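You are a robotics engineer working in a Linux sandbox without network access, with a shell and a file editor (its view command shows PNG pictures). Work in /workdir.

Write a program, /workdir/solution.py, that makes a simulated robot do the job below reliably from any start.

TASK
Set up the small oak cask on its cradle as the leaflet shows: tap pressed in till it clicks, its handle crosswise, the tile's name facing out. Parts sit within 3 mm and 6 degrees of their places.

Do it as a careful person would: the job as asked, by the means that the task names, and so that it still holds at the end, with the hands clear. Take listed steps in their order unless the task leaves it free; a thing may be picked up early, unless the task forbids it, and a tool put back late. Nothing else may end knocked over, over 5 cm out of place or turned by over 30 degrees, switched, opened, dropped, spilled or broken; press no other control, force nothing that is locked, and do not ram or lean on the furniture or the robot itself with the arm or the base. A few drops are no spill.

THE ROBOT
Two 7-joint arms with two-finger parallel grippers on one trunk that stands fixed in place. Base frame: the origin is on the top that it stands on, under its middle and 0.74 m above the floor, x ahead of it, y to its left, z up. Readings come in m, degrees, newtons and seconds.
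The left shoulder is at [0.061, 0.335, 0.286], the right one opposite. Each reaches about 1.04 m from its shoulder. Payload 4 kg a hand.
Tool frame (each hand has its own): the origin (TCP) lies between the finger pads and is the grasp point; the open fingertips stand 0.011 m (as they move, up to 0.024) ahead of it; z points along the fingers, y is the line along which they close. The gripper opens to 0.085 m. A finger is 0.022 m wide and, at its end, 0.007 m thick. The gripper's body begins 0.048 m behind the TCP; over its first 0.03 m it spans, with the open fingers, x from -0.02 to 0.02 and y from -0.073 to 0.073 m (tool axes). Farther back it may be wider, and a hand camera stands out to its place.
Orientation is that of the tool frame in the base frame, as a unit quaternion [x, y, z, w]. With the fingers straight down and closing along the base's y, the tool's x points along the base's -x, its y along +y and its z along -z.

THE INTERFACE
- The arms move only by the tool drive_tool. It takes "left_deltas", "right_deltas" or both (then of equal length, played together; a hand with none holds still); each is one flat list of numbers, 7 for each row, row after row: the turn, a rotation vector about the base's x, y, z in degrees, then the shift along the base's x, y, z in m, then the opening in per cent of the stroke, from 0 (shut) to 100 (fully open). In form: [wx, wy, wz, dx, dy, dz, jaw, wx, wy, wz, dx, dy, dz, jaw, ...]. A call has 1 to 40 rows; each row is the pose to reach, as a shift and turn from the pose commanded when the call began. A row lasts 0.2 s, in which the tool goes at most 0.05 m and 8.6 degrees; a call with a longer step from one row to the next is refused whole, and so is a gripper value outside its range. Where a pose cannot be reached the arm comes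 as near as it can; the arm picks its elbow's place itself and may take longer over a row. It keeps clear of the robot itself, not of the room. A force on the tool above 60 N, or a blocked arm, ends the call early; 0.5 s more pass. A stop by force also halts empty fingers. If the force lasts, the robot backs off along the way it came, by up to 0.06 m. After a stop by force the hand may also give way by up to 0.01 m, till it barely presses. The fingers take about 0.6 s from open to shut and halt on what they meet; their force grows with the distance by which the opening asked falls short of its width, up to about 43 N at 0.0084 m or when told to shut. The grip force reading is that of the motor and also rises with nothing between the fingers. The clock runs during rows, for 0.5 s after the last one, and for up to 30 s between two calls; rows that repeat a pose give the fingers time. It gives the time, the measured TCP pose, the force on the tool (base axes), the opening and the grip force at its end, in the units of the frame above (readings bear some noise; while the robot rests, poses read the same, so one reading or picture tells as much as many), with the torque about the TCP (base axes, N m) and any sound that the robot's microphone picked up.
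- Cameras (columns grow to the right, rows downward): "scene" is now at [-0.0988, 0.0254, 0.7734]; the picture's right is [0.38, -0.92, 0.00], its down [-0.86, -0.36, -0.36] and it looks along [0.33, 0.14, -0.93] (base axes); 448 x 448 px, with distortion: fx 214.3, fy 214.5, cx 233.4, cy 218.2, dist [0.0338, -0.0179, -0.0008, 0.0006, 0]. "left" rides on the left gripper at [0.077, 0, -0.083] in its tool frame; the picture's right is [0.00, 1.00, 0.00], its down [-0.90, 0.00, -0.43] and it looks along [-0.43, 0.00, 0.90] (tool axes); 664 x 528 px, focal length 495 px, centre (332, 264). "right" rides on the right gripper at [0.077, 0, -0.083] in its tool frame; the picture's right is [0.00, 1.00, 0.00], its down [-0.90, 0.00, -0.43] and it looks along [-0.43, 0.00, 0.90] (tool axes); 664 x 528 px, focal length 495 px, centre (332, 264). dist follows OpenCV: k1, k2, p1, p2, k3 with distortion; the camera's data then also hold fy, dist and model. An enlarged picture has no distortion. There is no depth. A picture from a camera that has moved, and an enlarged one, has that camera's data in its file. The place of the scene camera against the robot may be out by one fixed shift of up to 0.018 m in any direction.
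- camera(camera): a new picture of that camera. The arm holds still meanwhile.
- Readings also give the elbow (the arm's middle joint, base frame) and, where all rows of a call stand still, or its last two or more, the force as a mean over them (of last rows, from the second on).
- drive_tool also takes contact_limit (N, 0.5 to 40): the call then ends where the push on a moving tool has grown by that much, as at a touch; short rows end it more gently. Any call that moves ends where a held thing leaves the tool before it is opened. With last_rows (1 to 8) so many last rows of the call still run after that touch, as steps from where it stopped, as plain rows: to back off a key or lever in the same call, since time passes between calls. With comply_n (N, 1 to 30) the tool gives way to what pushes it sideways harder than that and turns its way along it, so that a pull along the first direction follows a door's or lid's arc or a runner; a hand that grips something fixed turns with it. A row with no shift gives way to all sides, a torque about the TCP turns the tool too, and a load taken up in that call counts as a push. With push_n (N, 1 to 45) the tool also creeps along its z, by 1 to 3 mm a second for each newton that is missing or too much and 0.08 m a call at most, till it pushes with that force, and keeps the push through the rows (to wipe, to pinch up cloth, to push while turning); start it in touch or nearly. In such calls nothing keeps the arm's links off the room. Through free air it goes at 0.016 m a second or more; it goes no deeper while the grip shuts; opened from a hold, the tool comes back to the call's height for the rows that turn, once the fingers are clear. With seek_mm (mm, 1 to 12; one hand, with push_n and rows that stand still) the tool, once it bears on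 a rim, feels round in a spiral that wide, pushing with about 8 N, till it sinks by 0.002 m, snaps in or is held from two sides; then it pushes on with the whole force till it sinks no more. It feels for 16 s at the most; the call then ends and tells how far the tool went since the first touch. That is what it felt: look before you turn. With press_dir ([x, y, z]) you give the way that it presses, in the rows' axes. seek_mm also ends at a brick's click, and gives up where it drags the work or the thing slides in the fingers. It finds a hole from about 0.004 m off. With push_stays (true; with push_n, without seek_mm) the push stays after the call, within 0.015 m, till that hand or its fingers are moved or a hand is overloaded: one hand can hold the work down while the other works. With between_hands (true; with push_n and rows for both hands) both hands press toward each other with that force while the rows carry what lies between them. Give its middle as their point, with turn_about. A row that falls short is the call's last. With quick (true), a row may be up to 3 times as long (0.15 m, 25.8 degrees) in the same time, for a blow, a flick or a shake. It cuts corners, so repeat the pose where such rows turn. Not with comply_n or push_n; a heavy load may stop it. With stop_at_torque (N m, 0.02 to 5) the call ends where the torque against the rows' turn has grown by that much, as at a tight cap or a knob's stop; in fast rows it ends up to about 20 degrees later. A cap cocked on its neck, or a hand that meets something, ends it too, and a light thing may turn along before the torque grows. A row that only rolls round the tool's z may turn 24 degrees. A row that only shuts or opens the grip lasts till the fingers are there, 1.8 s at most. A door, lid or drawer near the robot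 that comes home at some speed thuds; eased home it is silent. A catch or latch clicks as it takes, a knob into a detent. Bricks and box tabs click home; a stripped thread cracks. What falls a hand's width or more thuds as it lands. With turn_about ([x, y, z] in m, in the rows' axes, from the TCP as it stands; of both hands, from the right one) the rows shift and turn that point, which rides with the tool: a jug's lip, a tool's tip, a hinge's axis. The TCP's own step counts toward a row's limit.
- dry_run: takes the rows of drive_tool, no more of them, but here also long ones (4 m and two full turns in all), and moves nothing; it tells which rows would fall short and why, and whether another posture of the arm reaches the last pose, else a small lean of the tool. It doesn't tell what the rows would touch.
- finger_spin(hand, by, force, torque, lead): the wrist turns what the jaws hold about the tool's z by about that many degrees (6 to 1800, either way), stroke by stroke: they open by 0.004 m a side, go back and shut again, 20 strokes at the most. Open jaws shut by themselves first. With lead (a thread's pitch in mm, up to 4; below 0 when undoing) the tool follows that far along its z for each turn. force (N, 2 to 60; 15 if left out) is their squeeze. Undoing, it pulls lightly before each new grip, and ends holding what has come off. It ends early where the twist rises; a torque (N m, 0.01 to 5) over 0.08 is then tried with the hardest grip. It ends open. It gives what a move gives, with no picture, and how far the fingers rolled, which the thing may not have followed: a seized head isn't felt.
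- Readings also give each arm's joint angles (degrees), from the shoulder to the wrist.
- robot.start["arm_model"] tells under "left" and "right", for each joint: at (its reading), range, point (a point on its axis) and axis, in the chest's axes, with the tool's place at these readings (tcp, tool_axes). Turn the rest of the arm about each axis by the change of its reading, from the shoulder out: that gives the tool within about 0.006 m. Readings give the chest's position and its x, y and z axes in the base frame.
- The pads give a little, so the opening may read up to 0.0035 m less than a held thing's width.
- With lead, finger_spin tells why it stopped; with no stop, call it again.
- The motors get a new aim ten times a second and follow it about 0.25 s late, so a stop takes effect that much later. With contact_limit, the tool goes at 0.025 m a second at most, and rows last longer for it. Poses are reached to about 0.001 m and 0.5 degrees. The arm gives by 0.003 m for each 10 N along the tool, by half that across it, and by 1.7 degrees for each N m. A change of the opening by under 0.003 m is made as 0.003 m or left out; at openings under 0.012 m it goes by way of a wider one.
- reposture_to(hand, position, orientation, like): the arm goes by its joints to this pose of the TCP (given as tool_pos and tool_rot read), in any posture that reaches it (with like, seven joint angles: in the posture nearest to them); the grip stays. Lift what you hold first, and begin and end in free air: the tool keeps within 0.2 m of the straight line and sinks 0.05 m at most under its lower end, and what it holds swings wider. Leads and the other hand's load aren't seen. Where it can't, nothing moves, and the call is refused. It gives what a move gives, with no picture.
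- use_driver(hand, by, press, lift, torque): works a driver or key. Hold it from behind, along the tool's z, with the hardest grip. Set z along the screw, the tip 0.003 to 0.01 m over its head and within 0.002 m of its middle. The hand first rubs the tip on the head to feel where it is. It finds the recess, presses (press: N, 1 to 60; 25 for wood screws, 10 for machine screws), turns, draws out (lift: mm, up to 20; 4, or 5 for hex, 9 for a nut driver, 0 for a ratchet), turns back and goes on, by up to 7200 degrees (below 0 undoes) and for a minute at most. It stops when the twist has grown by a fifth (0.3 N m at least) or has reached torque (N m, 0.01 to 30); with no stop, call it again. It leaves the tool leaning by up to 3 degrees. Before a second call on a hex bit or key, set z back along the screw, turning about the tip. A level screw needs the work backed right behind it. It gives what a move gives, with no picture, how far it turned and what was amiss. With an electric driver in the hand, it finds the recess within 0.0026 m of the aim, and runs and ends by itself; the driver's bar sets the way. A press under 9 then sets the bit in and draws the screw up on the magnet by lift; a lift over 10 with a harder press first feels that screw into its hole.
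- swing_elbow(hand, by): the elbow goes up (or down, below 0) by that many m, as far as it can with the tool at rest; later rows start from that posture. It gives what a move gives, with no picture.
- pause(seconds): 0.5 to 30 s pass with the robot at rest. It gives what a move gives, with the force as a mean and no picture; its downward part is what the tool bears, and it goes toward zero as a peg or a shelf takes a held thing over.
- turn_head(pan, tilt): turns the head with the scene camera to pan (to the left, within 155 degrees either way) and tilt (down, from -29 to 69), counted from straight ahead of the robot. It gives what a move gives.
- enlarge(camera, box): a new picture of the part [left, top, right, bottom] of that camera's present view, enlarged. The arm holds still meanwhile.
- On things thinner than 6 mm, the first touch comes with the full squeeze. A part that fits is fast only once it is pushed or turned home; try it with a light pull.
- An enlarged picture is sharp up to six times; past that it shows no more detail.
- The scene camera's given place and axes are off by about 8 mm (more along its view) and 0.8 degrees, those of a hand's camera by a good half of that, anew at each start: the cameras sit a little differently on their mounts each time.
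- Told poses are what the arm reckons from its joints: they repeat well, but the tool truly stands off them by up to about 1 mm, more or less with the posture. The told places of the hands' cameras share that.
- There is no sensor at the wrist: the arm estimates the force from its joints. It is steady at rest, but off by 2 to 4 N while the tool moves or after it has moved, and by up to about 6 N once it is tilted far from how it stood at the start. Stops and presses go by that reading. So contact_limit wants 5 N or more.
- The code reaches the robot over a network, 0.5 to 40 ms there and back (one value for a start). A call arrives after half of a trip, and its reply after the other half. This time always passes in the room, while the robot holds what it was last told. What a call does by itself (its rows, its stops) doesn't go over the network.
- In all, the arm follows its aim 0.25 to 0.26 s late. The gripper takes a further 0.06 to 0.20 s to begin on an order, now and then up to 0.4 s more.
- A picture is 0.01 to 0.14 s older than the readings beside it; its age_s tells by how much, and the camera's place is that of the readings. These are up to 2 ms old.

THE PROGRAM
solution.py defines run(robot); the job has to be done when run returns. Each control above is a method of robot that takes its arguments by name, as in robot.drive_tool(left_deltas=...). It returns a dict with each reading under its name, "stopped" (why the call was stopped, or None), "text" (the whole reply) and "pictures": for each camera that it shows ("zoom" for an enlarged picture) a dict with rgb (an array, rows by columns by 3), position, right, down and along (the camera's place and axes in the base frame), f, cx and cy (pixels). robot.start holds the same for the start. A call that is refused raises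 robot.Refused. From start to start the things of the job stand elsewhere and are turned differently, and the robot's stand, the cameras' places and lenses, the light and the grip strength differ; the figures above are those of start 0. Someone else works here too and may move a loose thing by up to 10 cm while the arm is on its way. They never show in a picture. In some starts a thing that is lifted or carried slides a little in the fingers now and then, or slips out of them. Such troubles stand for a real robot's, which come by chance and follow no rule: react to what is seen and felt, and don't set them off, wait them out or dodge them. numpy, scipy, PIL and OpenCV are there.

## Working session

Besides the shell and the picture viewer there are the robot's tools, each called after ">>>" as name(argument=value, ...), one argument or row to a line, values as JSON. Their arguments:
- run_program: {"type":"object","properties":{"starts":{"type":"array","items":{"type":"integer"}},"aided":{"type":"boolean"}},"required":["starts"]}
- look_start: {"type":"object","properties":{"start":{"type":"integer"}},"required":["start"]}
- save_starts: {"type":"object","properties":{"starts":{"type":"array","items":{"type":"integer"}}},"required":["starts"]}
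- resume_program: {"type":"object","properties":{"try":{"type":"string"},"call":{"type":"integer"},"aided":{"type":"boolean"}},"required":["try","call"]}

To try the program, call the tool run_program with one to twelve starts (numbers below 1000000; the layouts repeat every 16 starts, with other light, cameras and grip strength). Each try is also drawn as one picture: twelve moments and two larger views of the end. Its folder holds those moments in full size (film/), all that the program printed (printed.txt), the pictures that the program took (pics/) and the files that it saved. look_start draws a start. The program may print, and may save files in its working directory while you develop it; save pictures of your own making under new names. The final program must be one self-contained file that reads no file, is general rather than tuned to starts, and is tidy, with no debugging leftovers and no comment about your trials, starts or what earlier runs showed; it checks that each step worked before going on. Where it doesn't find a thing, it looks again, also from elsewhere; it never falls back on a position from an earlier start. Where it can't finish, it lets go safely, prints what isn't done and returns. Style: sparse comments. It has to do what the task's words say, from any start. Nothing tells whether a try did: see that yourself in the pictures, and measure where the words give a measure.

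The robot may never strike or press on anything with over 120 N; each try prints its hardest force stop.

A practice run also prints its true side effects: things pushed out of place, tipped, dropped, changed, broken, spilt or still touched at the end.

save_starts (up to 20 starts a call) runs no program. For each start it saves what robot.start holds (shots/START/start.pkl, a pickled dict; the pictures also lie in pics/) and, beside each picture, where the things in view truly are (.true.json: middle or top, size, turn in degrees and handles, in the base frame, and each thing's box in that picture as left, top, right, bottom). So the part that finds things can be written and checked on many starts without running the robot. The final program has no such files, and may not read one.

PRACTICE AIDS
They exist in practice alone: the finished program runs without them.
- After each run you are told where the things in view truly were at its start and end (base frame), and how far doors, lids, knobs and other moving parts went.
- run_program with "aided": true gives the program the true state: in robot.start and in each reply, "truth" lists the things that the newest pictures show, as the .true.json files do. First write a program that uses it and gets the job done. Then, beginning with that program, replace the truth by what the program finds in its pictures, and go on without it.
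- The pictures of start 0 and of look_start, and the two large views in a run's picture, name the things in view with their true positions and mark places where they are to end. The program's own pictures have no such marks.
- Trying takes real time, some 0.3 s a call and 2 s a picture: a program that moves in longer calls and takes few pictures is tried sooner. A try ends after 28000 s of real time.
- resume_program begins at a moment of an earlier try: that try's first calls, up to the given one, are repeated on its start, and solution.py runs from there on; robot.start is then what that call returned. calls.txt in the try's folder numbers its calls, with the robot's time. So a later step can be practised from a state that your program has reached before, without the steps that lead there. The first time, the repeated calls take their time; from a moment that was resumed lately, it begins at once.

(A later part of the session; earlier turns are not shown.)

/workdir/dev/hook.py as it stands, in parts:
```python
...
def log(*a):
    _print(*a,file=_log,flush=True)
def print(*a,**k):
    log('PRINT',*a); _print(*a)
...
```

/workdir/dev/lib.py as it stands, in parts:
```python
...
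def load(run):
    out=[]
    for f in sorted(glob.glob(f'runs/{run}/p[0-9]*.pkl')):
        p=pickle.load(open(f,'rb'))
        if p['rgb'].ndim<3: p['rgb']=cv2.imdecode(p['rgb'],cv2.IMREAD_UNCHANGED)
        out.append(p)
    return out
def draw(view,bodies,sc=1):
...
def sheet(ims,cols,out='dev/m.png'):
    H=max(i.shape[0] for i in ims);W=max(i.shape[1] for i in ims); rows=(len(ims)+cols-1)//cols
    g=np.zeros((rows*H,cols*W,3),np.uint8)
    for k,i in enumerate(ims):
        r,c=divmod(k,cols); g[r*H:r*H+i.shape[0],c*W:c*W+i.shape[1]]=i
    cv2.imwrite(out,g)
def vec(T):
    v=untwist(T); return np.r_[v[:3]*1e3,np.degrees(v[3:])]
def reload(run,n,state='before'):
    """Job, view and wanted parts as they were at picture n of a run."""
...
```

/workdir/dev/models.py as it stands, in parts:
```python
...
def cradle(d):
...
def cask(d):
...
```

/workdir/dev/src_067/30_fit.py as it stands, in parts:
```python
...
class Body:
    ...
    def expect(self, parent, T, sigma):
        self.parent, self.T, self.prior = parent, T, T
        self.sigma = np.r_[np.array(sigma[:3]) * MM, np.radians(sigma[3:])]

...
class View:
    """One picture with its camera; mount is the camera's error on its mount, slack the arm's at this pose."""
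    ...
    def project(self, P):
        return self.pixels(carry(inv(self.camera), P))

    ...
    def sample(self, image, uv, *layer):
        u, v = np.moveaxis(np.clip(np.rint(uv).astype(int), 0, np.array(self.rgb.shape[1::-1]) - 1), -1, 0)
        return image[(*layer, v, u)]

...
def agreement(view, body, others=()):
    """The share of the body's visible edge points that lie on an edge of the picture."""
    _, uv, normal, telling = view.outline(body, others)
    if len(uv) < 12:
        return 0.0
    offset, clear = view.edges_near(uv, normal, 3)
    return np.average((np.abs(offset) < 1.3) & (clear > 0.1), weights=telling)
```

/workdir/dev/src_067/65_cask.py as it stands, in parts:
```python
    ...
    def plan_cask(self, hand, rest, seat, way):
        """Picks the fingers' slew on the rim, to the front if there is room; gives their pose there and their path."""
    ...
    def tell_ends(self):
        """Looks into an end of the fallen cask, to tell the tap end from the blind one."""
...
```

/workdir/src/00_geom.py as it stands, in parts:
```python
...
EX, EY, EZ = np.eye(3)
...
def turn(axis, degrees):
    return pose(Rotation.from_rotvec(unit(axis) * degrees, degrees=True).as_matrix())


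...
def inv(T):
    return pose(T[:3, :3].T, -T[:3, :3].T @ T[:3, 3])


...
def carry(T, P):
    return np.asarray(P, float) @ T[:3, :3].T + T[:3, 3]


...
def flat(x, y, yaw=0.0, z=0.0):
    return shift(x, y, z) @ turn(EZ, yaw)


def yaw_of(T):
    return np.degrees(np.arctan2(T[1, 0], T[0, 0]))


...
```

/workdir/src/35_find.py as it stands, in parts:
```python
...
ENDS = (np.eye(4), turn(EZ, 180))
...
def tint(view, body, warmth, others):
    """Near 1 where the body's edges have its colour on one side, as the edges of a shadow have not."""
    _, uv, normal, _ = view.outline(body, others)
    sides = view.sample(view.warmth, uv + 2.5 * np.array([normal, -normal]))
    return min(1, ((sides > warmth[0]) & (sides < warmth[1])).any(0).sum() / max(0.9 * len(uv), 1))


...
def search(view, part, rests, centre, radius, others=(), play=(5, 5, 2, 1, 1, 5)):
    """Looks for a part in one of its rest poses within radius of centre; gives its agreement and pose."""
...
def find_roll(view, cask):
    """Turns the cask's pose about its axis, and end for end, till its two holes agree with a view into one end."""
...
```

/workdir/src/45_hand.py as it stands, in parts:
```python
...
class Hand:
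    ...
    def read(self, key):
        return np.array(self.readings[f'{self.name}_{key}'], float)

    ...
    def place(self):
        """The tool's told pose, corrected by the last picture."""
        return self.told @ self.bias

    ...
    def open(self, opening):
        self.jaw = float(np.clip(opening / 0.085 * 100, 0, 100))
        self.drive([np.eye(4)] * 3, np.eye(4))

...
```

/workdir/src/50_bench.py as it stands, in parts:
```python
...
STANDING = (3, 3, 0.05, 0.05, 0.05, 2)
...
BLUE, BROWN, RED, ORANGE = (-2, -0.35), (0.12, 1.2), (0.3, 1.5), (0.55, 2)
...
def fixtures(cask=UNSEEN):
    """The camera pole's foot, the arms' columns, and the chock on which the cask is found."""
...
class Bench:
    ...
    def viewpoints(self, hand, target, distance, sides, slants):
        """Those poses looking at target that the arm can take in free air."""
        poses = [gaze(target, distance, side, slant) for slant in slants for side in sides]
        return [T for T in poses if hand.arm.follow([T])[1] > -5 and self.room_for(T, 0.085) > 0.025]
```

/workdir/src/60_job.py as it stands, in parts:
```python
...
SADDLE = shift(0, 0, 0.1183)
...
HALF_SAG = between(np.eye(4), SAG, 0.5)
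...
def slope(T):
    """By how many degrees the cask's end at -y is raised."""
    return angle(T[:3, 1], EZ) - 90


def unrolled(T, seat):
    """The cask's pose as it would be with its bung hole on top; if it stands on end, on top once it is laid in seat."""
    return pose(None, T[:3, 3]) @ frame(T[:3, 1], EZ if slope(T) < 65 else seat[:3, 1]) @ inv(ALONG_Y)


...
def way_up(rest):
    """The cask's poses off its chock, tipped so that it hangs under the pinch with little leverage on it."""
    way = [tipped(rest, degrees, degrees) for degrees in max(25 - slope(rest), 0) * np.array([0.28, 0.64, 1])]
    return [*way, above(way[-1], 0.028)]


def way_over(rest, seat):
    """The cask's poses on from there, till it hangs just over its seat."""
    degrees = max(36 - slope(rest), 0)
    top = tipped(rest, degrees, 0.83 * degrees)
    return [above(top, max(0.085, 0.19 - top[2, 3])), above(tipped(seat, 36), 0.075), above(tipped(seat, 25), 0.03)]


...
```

>>> run_program(
  starts=[222,223,224,225,226,228,230,231],
)

```text
start 222: the program ran to its end; ended at 598 s after 279 calls; force stops 0; side effects: none; picture: runs/069_start222/film.png
truly, at the start (base frame, m): cask cradle middle [0.306, 0.152, 0.042], turned 90.0 degrees; name tile middle [0.106, -0.126, 0.034], turned 84.0 degrees; drip cup middle [0.347, -0.029, 0.015], turned 117.0 degrees; small oak cask middle [0.121, 0.162, 0.074], turned 162.0 degrees; tap handle middle [0.235, 0.466, 0.032], turned 111.0 degrees; wooden tap middle [0.265, 0.388, 0.028], turned -159.0 degrees; tap holder middle [0.242, 0.447, 0.012], turned 111.0 degrees; cask chock middle [0.121, 0.162, 0.02], turned 72.0 degrees; tile holder middle [0.109, -0.096, 0.012], turned 84.0 degrees
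truly, at the end (base frame, m): cask cradle middle [0.307, 0.153, 0.042], turned 90.0 degrees; name tile middle [0.374, 0.121, 0.034], turned 89.0 degrees; drip cup middle [0.286, 0.237, 0.027], turned 121.0 degrees; small oak cask middle [0.286, 0.121, 0.118], turned 180.0 degrees; tap handle middle [0.285, 0.237, 0.108], turned 90.0 degrees; cask bung middle [0.286, 0.121, 0.181], turned 90.0 degrees; vent peg middle [-0.156, -0.393, 0.02], turned 125.0 degrees; wooden tap middle [0.286, 0.209, 0.084], turned 180.0 degrees; tap holder middle [0.242, 0.447, 0.012], turned 110.0 degrees; tile holder middle [0.109, -0.096, 0.012], turned 84.0 degrees
Trying again: staged drop.
Trying again: staged drop.
Trying again: staged drop.
FAILED vent peg lost the vent peg

start 223: the program ran to its end; ended at 727 s after 321 calls; force stops 0; side effects: none; picture: runs/069_start223/film.png
truly, at the start (base frame, m): cask cradle middle [0.306, 0.252, 0.042], turned 90.0 degrees; name tile middle [0.132, -0.07, 0.034], turned 95.0 degrees; drip cup middle [0.225, 0.01, 0.015], turned 67.0 degrees; small oak cask middle [0.11, 0.17, 0.074], turned 158.0 degrees; tap handle middle [0.32, 0.534, 0.032], turned 70.0 degrees; cask bung middle [0.339, 0.586, 0.031], turned 70.0 degrees; vent peg middle [0.125, 0.005, 0.033], turned 95.0 degrees; wooden tap middle [0.292, 0.457, 0.028], turned 160.0 degrees; tap holder middle [0.313, 0.516, 0.012], turned 70.0 degrees; tile holder middle [0.129, -0.04, 0.012], turned 95.0 degrees; cask chock middle [0.11, 0.17, 0.02], turned 68.0 degrees
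truly, at the end (base frame, m): cask cradle middle [0.306, 0.253, 0.042], turned 90.0 degrees; name tile middle [0.373, 0.221, 0.034], turned 89.0 degrees; drip cup middle [0.285, 0.336, 0.027], turned 68.0 degrees; small oak cask middle [0.091, 0.133, 0.07], turned 159.0 degrees; tap handle middle [0.301, 0.489, 0.052], turned -111.0 degrees; cask bung middle [0.339, 0.589, 0.034], turned 92.0 degrees; vent peg middle [0.125, 0.005, 0.033], turned 95.0 degrees; wooden tap middle [0.292, 0.463, 0.028], turned 161.0 degrees; tap holder middle [0.314, 0.522, 0.012], turned 69.0 degrees; tile holder middle [0.129, -0.04, 0.012], turned 95.0 degrees
Trying again: the right hand was stopped on its way.
Trying again: no room to take the cask.
Trying again: no room to take the cask.
Trying again: no room to take the cask.
FAILED (<bound method _wrap.<locals>.g of <<run_path>.Job object at 0x7f6e8fbb63c0>>,) no room to take the cask
Trying again: no room to take the tap.
Trying again: no room to take the tap.
Trying again: no room to take the tap.
Trying again: no room to take the tap.
FAILED tap no room to take the tap
Trying again: staged drop.
Trying again: the bung is not where it was expected.
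Trying again: the bung is not where it was expected.
Trying again: the bung is not where it was expected.
Trying again: the bung is not where it was expected.
FAILED bung the bung is not where it was expected

start 224: the program ran to its end; ended at 422 s after 188 calls; force stops 0; side effects: wc key on the floor; picture: runs/069_start224/film.png
truly, at the start (base frame, m): cask cradle middle [0.256, 0.153, 0.042], turned 90.0 degrees; drip cup middle [0.268, -0.156, 0.015], turned 95.0 degrees; small oak cask middle [0.086, 0.16, 0.074], turned 174.0 degrees; tap handle middle [0.243, 0.448, 0.032], turned 107.0 degrees; cask bung middle [0.226, 0.5, 0.031], turned 107.0 degrees; vent peg middle [0.138, -0.029, 0.033], turned 103.0 degrees; wooden tap middle [0.268, 0.369, 0.028], turned -163.0 degrees; tap holder middle [0.249, 0.429, 0.012], turned 107.0 degrees; tile holder middle [0.148, -0.072, 0.012], turned 103.0 degrees; cask chock middle [0.086, 0.16, 0.02], turned 84.0 degrees
truly, at the end (base frame, m): cask cradle middle [0.257, 0.153, 0.042], turned 90.0 degrees; name tile middle [0.324, 0.121, 0.034], turned 91.0 degrees; drip cup middle [0.236, 0.236, 0.027], turned 92.0 degrees; small oak cask middle [0.236, 0.12, 0.118], turned -180.0 degrees; tap handle middle [0.351, 0.205, -0.735], turned -163.0 degrees; cask bung middle [0.223, 0.505, 0.033], turned 73.0 degrees; vent peg middle [0.138, -0.029, 0.033], turned 103.0 degrees; wooden tap middle [0.235, 0.209, 0.084], turned -180.0 degrees; tap holder middle [0.248, 0.428, 0.012], turned 107.0 degrees; tile holder middle [0.148, -0.072, 0.012], turned 103.0 degrees
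Trying again: staged drop.
FAILED handle lost the handle
Trying again: staged drop.
FAILED bung lost the bung

start 225: the program ran to its end; ended at 698 s after 314 calls; force stops 0; side effects: none; picture: runs/069_start225/film.png
truly, at the start (base frame, m): cask cradle middle [0.356, 0.203, 0.042], turned 90.0 degrees; name tile middle [0.147, -0.108, 0.034], turned 58.0 degrees; drip cup middle [0.377, -0.094, 0.015], turned 62.0 degrees; small oak cask middle [0.159, 0.125, 0.074], turned -167.0 degrees; tap handle middle [0.323, 0.578, 0.032], turned 110.0 degrees; cask bung middle [0.304, 0.629, 0.031], turned 110.0 degrees; vent peg middle [0.187, -0.045, 0.033], turned 58.0 degrees; wooden tap middle [0.352, 0.5, 0.028], turned -160.0 degrees; cask chock middle [0.159, 0.125, 0.02], turned 103.0 degrees; tile holder middle [0.163, -0.083, 0.012], turned 58.0 degrees; tap holder middle [0.33, 0.559, 0.012], turned 110.0 degrees
truly, at the end (base frame, m): cask cradle middle [0.357, 0.203, 0.042], turned 90.0 degrees; name tile middle [0.424, 0.171, 0.034], turned 89.0 degrees; drip cup middle [0.336, 0.286, 0.027], turned 62.0 degrees; small oak cask middle [0.336, 0.169, 0.118], turned -180.0 degrees; tap handle middle [0.358, 0.471, 0.029], turned -70.0 degrees; cask bung middle [0.336, 0.17, 0.181], turned 165.0 degrees; vent peg middle [0.335, 0.17, 0.199], turned 105.0 degrees; wooden tap middle [0.336, 0.258, 0.084], turned -180.0 degrees; tap holder middle [0.33, 0.559, 0.012], turned 110.0 degrees; tile holder middle [0.156, -0.079, 0.012], turned 58.0 degrees
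Trying again: staged drop.
FAILED handle lost the handle
Trying again: staged drop.
Trying again: staged drop.
Trying again: the right hand was stopped on its way.

start 226: the program ran to its end; ended at 584 s after 279 calls; force stops 0; side effects: none; picture: runs/069_start226/film.png
truly, at the start (base frame, m): cask cradle middle [0.356, 0.202, 0.042], turned 90.0 degrees; name tile middle [0.161, -0.066, 0.034], turned 127.0 degrees; drip cup middle [0.385, 0.01, 0.015], turned 82.0 degrees; small oak cask middle [0.132, 0.156, 0.074], turned -147.0 degrees; tap handle middle [0.267, 0.537, 0.032], turned 111.0 degrees; cask bung middle [0.247, 0.588, 0.031], turned 111.0 degrees; vent peg middle [0.115, -0.006, 0.033], turned 127.0 degrees; wooden tap middle [0.297, 0.46, 0.028], turned -159.0 degrees; tap holder middle [0.274, 0.518, 0.012], turned 111.0 degrees; tile holder middle [0.142, -0.042, 0.012], turned 127.0 degrees; cask chock middle [0.132, 0.156, 0.02], turned 123.0 degrees
truly, at the end (base frame, m): cask cradle middle [0.356, 0.204, 0.042], turned 90.0 degrees; name tile middle [0.423, 0.171, 0.034], turned 90.0 degrees; drip cup middle [0.336, 0.288, 0.027], turned 83.0 degrees; small oak cask middle [0.335, 0.171, 0.118], turned 180.0 degrees; tap handle middle [0.268, 0.502, 0.029], turned -84.0 degrees; cask bung middle [0.336, 0.172, 0.181], turned 121.0 degrees; vent peg middle [0.336, 0.172, 0.199], turned -72.0 degrees; wooden tap middle [0.336, 0.26, 0.084], turned 180.0 degrees; tap holder middle [0.274, 0.518, 0.012], turned 111.0 degrees; tile holder middle [0.142, -0.042, 0.012], turned 127.0 degrees
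Trying again: staged drop.
FAILED handle lost the handle
Trying again: staged drop.
Trying again: staged drop.

start 228: the program ran to its end; ended at 647 s after 285 calls; force stops 0; side effects: none; picture: runs/069_start228/film.png
truly, at the start (base frame, m): cask cradle middle [0.306, 0.202, 0.042], turned 90.0 degrees; name tile middle [0.15, -0.124, 0.034], turned 76.0 degrees; drip cup middle [0.272, -0.001, 0.015], turned 127.0 degrees; small oak cask middle [0.094, 0.163, 0.074], turned -166.0 degrees; tap handle middle [0.284, 0.478, 0.032], turned 107.0 degrees; cask bung middle [0.268, 0.531, 0.031], turned 107.0 degrees; wooden tap middle [0.308, 0.399, 0.028], turned -163.0 degrees; tap holder middle [0.289, 0.459, 0.012], turned 107.0 degrees; tile holder middle [0.157, -0.095, 0.012], turned 76.0 degrees; cask chock middle [0.094, 0.163, 0.02], turned 104.0 degrees
truly, at the end (base frame, m): cask cradle middle [0.306, 0.203, 0.042], turned 90.0 degrees; name tile middle [0.373, 0.17, 0.034], turned 90.0 degrees; drip cup middle [0.286, 0.287, 0.027], turned 127.0 degrees; small oak cask middle [0.285, 0.17, 0.118], turned 180.0 degrees; tap handle middle [0.289, 0.475, 0.029], turned -122.0 degrees; cask bung middle [0.286, 0.171, 0.181], turned 74.0 degrees; vent peg middle [0.285, 0.171, 0.199], turned 114.0 degrees; wooden tap middle [0.285, 0.259, 0.084], turned 180.0 degrees; tap holder middle [0.29, 0.459, 0.012], turned 107.0 degrees; tile holder middle [0.157, -0.095, 0.012], turned 76.0 degrees
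Trying again: staged drop.
FAILED handle lost the handle
Trying again: staged drop.
Trying again: staged drop.

start 230: the program ran to its end; ended at 481 s after 234 calls; force stops 0; side effects: none; picture: runs/069_start230/film.png
truly, at the start (base frame, m): cask cradle middle [0.306, 0.152, 0.042], turned 90.0 degrees; name tile middle [0.142, -0.14, 0.034], turned 114.0 degrees; drip cup middle [0.332, -0.048, 0.015], turned 128.0 degrees; small oak cask middle [0.095, 0.15, 0.074], turned -175.0 degrees; tap handle middle [0.257, 0.454, 0.032], turned 61.0 degrees; cask bung middle [0.283, 0.502, 0.031], turned 61.0 degrees; vent peg middle [0.111, -0.072, 0.033], turned 114.0 degrees; wooden tap middle [0.217, 0.382, 0.028], turned 151.0 degrees; tap holder middle [0.247, 0.436, 0.012], turned 61.0 degrees; tile holder middle [0.13, -0.113, 0.012], turned 114.0 degrees; cask chock middle [0.095, 0.15, 0.02], turned 95.0 degrees
truly, at the end (base frame, m): cask cradle middle [0.307, 0.153, 0.042], turned 90.0 degrees; name tile middle [0.374, 0.12, 0.034], turned 90.0 degrees; drip cup middle [0.285, 0.237, 0.027], turned 132.0 degrees; small oak cask middle [0.286, 0.12, 0.118], turned -180.0 degrees; tap handle middle [0.253, 0.408, 0.029], turned -91.0 degrees; cask bung middle [0.285, 0.121, 0.181], turned 29.0 degrees; vent peg middle [0.133, -0.025, 0.007], turned 59.0 degrees; wooden tap middle [0.285, 0.209, 0.084], turned -180.0 degrees; tap holder middle [0.247, 0.436, 0.012], turned 61.0 degrees; tile holder middle [0.13, -0.113, 0.012], turned 114.0 degrees
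Trying again: staged drop.
Trying again: no room to take the handle.
Trying again: no room to take the handle.
Trying again: no room to take the handle.
FAILED handle no room to take the handle
Trying again: staged drop.
Trying again: staged drop.
Trying again: no room to take the vent peg.
Trying again: no room to take the vent peg.
Trying again: no room to take the vent peg.
FAILED vent peg no room to take the vent peg

start 231: the program ran to its end; ended at 435 s after 196 calls; force stops 0; side effects: none; picture: runs/069_start231/film.png
truly, at the start (base frame, m): cask cradle middle [0.256, 0.203, 0.042], turned 90.0 degrees; name tile middle [0.167, -0.083, 0.034], turned 89.0 degrees; drip cup middle [0.304, -0.044, 0.015], turned 69.0 degrees; small oak cask middle [0.053, 0.16, 0.074], turned -159.0 degrees; cask bung middle [0.165, 0.51, 0.031], turned 127.0 degrees; vent peg middle [0.169, -0.008, 0.033], turned 89.0 degrees; wooden tap middle [0.248, 0.401, 0.028], turned -143.0 degrees; tap holder middle [0.21, 0.45, 0.012], turned 127.0 degrees; tile holder middle [0.168, -0.053, 0.012], turned 89.0 degrees
truly, at the end (base frame, m): cask cradle middle [0.257, 0.202, 0.042], turned 90.0 degrees; name tile middle [0.324, 0.17, 0.034], turned 91.0 degrees; drip cup middle [0.236, 0.286, 0.027], turned 71.0 degrees; small oak cask middle [0.236, 0.17, 0.118], turned -180.0 degrees; tap handle middle [0.234, 0.406, 0.029], turned -32.0 degrees; cask bung middle [0.124, 0.443, 0.012], turned -89.0 degrees; vent peg middle [0.169, -0.008, 0.033], turned 89.0 degrees; tap holder middle [0.211, 0.448, 0.012], turned 128.0 degrees; tile holder middle [0.168, -0.053, 0.012], turned 89.0 degrees
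Trying again: staged drop.
Trying again: no room to take the handle.
Trying again: no room to take the handle.
Trying again: no room to take the handle.
FAILED handle no room to take the handle
Trying again: staged drop.
Trying again: no room to take the bung.
Trying again: no room to take the bung.
Trying again: no room to take the bung.
FAILED bung no room to take the bung
```

```bash
cd /workdir && sed -n '/== carry_cask/,/== fit_part tap/p' runs/069_start223/log.txt | cut -c1-170 | head -50; cat > dev/t68.py <<'E'
exec(open('dev/lib.py').read())
import re
ims=[]
L=open('runs/069_start223/log.txt').read()
n=int(re.search(r'== tell_ends.*?\n(\d+) see',L,re.S).group(1)); j,v,w=reload('069_start223',n,'after'); ims.append(draw(v,[j.cask]))
n=int(re.search(r'== find_again cask.*?\n(\d+) see',L,re.S).group(1)); j,v,w=reload('069_start223',n,'after'); ims.append(draw(v,[j.cask]))
for s in (225,226,228,230):
    L=open(f'runs/069_start{s}/log.txt').read()
    n=int(re.search(r'== find_again handle (\d+)',L).group(1))
    f=[f for f in sorted(glob.glob(f'runs/069_start{s}/p[0-9]*.pkl')) if int(f[-7:-4])>n][0]
    ims.append(cv2.imdecode(pickle.load(open(f,'rb'))['rgb'],cv2.IMREAD_UNCHANGED)[...,::-1]); print(f)
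sheet(ims,3)
E
python3 dev/t68.py
```

```text
== carry_cask  66
  67 drive r [ 96.6 115.3 203.3] F [-3.0, 0.6, -3.8] [1.1, -0.3, -7.3] w 9.9 g 48.9 J [ 26  50 -22 136 -99  63  80]   
  68 drive r [123.7 147.6 281.6] F [-3.0, 0.5, -3.8] [-0.6, -0.8, 0.8] w 0.0 g 35.6 J [ 26  32 -25 123 -83  59  35] STOP stopped in row 6 (right hand): the held thing lef
  69 drive r [123.7 147.6 281.6] F [-3.1, 0.5, -3.8] [-0.6, -0.7, 0.9] w 24.1 g 0.0 J [ 26  32 -25 123 -83  59  35]   
  70 drive r [116.1 126.8 301.4] F [-3.0, 0.6, -3.7] [0.3, -1.4, -0.3] w 24.1 g 0.0 J [ 24  28 -25 125 -82  61  33]   
!! TROUBLE in carry_cask the right hand was stopped on its way
!! TROUBLE in seat_cask the right hand was stopped on its way
PRINT Trying again: the right hand was stopped on its way.
== recover  70
  71 repos l [359.7 640.2 299.7] F [-0.7, 0.5, -2.1] [0.3, -1.4, -0.4] w 85.3 g 0.1 J [-44  18   3  87  -1  76  17]   
  72 repos r [ 399.7 -249.9  299.8] F [-0.8, 1.2, -2.3] [-2.1, 2.5, -0.5] w 24.1 g 0.0 J [ 12   7  -1 101   0  73  17]   
== find_again cask 72
  73 drive r [ 400.2 -250.1  300.3] F [-0.7, 1.3, -2.3] [-2.6, 1.1, 0.0] w 84.7 g 0.0 J [ 12   7  -1 101   0  72  17]   
  74 repos r [117.2 153.9 311.7] F [-0.6, 1.2, -2.3] [-1.1, -0.6, -3.1] w 84.7 g 0.1 J [ 85   9  -4 101  12  46 -25]   
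75 see r slack [0. 0. 0. 0. 0. 0.]
      cask 0.12 moved [0. 0. 0. 0. 0. 0.] 
75 see r slack [ 0.01 -0.    0.18 -0.03 -0.02 -0.  ]
      cradle 0.87 moved [-0.19 -0.    0.    0.   -0.   -0.14] 
      cask 0.13 moved [-0.2  -0.01  0.    0.   -0.   -0.14] seat [0. 0. 0. 0. 0. 0.]
75 see r slack [-0.   -0.02 -0.06  0.    0.    0.  ]
      cask 0.90 moved [-0.    0.33 -0.56  0.26 -0.55 -0.01] 
   spot cask True None [ 93.9 140.2  73.2] [-0.08 -0.28  0.96] 0.9
  76 repos r [ 399.7 -250.5  300.3] F [-0.5, 1.3, -2.2] [-1.7, 1.6, 1.0] w 84.7 g 0.1 J [ 14   7   2 101   0  73  17]   
== tell_ends  76
== seat_cask  76
== plan_cask  76
   slew right None rest [ 94. 140.  73.] slope 17 yaw 161
== plan_cask  76
   slew left None rest [ 94. 140.  73.] slope -17 yaw -19
!! TROUBLE in seat_cask no room to take the cask
PRINT Trying again: no room to take the cask.
== recover  76
== seat_cask  76
== plan_cask  76
   slew right None rest [ 94. 140.  73.] slope 17 yaw 161
== plan_cask  76
   slew left None rest [ 94. 140.  73.] slope -17 yaw -19
!! TROUBLE in seat_cask no room to take the cask
PRINT Trying again: no room to take the cask.
== recover  76
== seat_cask  76
== plan_cask  76
   slew right None rest [ 94. 140.  73.] slope 17 yaw 161
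== plan_cask  76
   slew left None rest [ 94. 140.  73.] slope -17 yaw -19
!! TROUBLE in seat_cask no room to take the cask
PRINT Trying again: no room to take the cask.
== recover  76
== seat_cask  76
== plan_cask  76
runs/069_start225/p138.pkl
runs/069_start226/p137.pkl
runs/069_start228/p139.pkl
runs/069_start230/p138.pkl
```

View /workdir/dev/m.png

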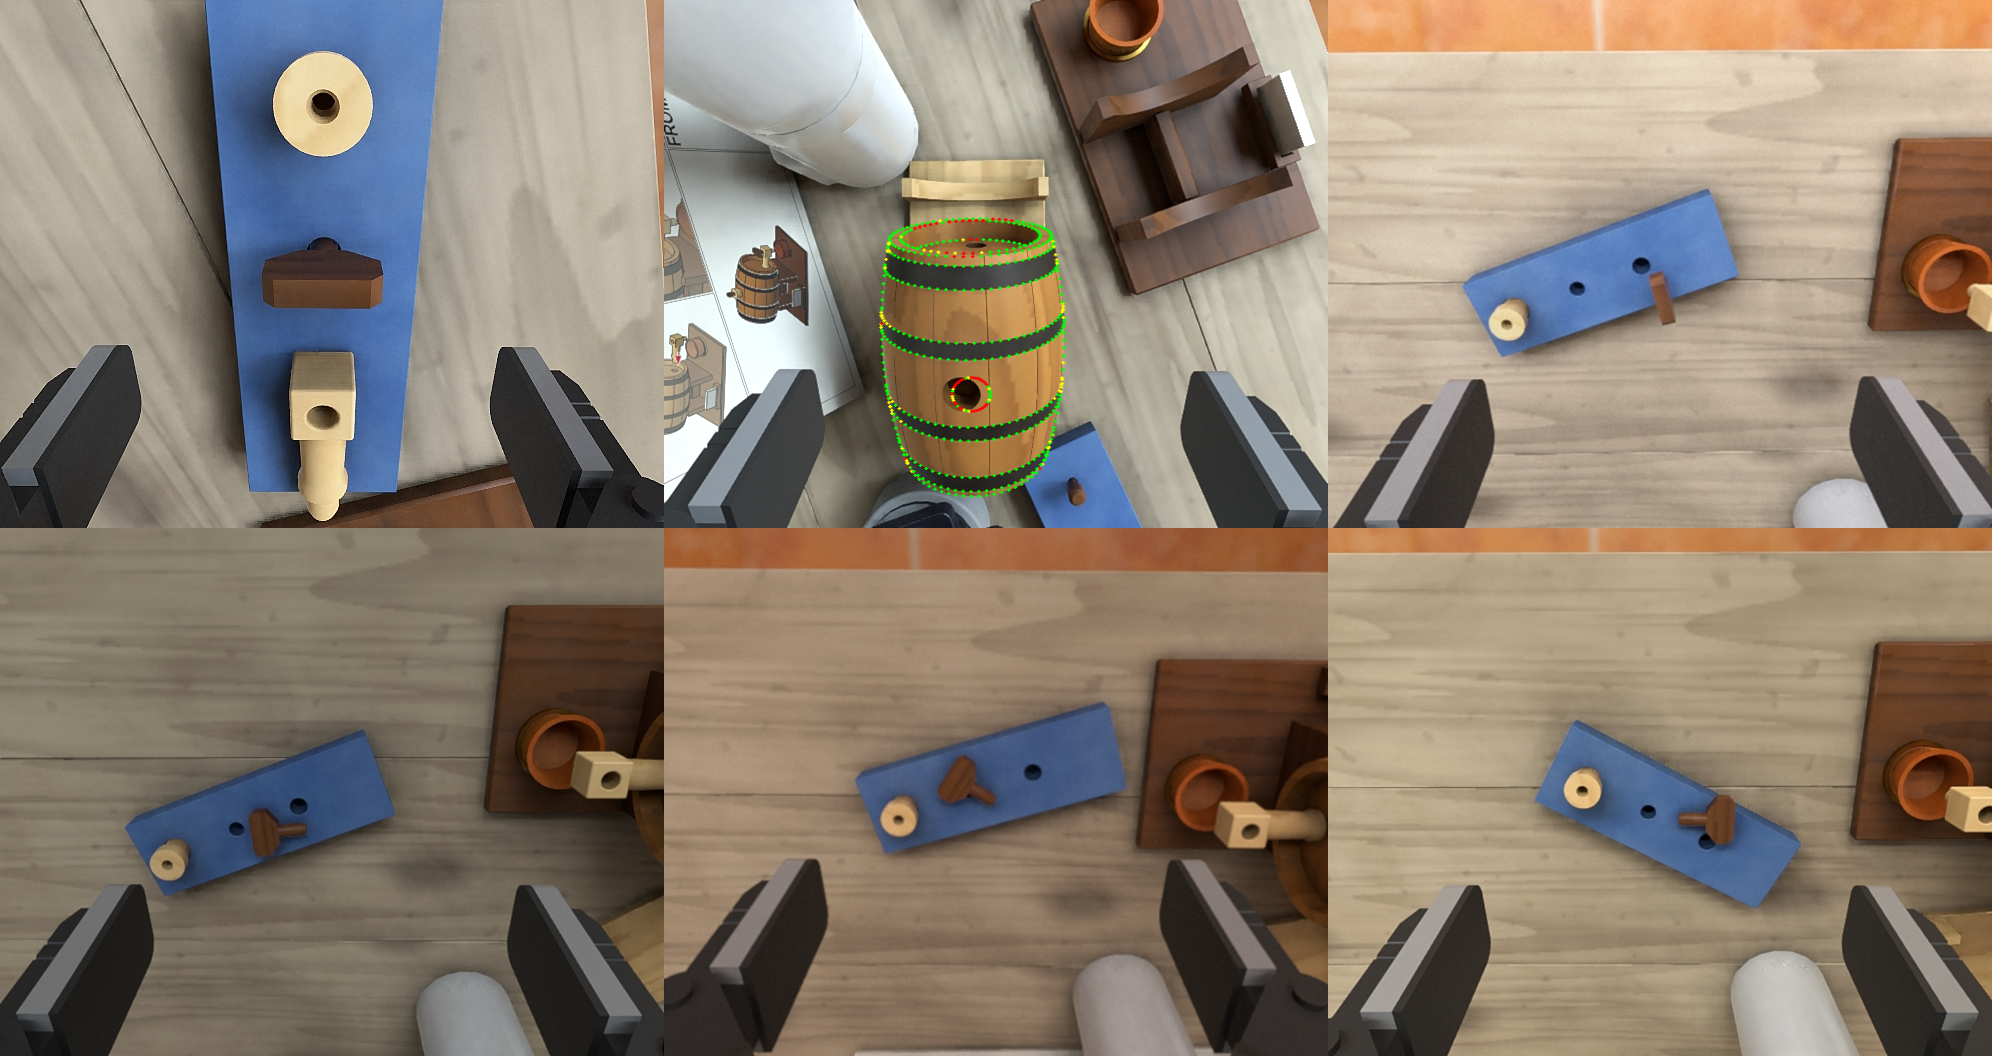

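```bash
cd /workdir && cat > dev/t69.py <<'E'
exec(open('dev/lib.py').read())
j,v,w=reload('069_start223',75,'after')
j.fixtures=fixtures(flat(0.11,0.17,158-180,0.0743))
cask=j.cask; print(vec(cask.T))
T0=cask.T
for flip in ENDS:
  cask.T=T0@flip
  for hand in (j.right,j.left):
    for end in ENDS:
        seat=j.cradle.T@SADDLE@end; rest=unrolled(cask.place@end,seat)
        way=[T@inv(HALF_SAG) for T in (*way_up(rest),*way_over(rest,seat),seat)]
        pl=j.plan_cask(hand,rest,seat,way)
        print('flip',flip[0,0].round(),hand.name,'end',end[0,0].round(),'slope',round(slope(rest)),pl and round(np.degrees(np.arcsin(-pl[0][0,2]))))
cask.T=T0
for hand in (j.right,j.left):
  for T in sorted((cask.place @ end for end in ENDS), key=slope, reverse=True):
    for sd in (0,25,-25,50,-50):
      for sl in (55,40,25):
        ok=j.viewpoints(hand,carry(T,-0.05*EY),0.34,[yaw_of(T@turn(EZ,-90))+sd],[np.clip(sl-slope(T),0,55)])
        if ok: print(hand.name,round(slope(T)),sd,sl,end='; ')
print()
find_roll(v,cask); print(vec(inv(T0)@cask.T))
for s,n in ((226,137),(228,139),(230,138)):
    j,v,w=reload(f'069_start{s}',136-5 if 0 else max(k for k in (int(f[-7:-4]) for f in glob.glob(f'runs/069_start{s}/s[0-9]*.pkl')) if k<n),'after')
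    p=pickle.load(open(f'runs/069_start{s}/p{n}.pkl','rb')); p['rgb']=cv2.imdecode(p['rgb'],cv2.IMREAD_UNCHANGED); j.readings['left_grip_width']=p['width']; v=View(p,j.left)
    h=j.handle; last=h.place[:3,3]*[1,1,0]; others=[b for b in (j.fixtures,*j.parts) if b is not h]
    for wr in (RED,BROWN,(0,2),(-0.2,2)):
        h.warmth=wr
        sc,T=search(v,h,h.falls,last,0.25,others,STANDING); h.expect(None,T,STANDING)
        print(s,wr,round(sc,2),T[:3,3],round(agreement(v,h,others),2),round(tint(v,h,wr,others),2),v.sample(v.warmth,v.project(carry(T,[[0,0,.033],[0,0,.01]]))))
E
python3 dev/t69.py
```

```text
[ 93.87 140.24  73.16  -2.51 -23.59 159.36]
flip 1.0 right end 1.0 slope 17 None
flip 1.0 right end -1.0 slope -17 None
flip 1.0 left end 1.0 slope 17 None
flip 1.0 left end -1.0 slope -17 None
flip -1.0 right end 1.0 slope -17 None
flip -1.0 right end -1.0 slope 17 None
flip -1.0 left end 1.0 slope -17 None
flip -1.0 left end -1.0 slope 17 -30
right 17 0 25; right 17 25 25; right 17 -25 25; right 17 50 25; right 17 -50 55; right 17 -50 40; right -17 25 25; right -17 50 55; right -17 50 40; right -17 50 25; left 17 0 25; left 17 25 25; left 17 -25 25; left 17 50 25; left 17 -50 55; left 17 -50 40; left -17 25 25; left -17 50 25; 
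[  0.     0.     0.     9.42  -0.   179.75]
226 (0.3, 1.5) 0.74 [0.27 0.48 0.03] 0.94 0.78 [0.67 0.41]
226 (0.12, 1.2) 0.93 [0.27 0.48 0.03] 0.96 0.97 [0.67 0.3 ]
226 (0, 2) 0.96 [0.27 0.48 0.03] 0.96 1 [0.67 0.3 ]
226 (-0.2, 2) 0.96 [0.27 0.48 0.03] 0.96 1 [0.67 0.3 ]
228 (0.3, 1.5) 0.73 [0.28 0.46 0.03] 0.93 0.78 [0.69 0.57]
228 (0.12, 1.2) 0.9 [0.28 0.46 0.03] 0.93 0.97 [0.69 0.57]
228 (0, 2) 0.93 [0.28 0.46 0.03] 0.93 1 [0.69 0.57]
228 (-0.2, 2) 0.93 [0.28 0.46 0.03] 0.93 1 [0.69 0.57]
230 (0.3, 1.5) 0.82 [0.25 0.43 0.03] 0.94 0.87 [0.68 0.37]
230 (0.12, 1.2) 0.95 [0.25 0.43 0.03] 0.95 1 [0.68 0.27]
230 (0, 2) 0.95 [0.25 0.43 0.03] 0.95 1 [0.68 0.27]
230 (-0.2, 2) 0.95 [0.25 0.43 0.03] 0.95 1 [0.68 0.27]
```

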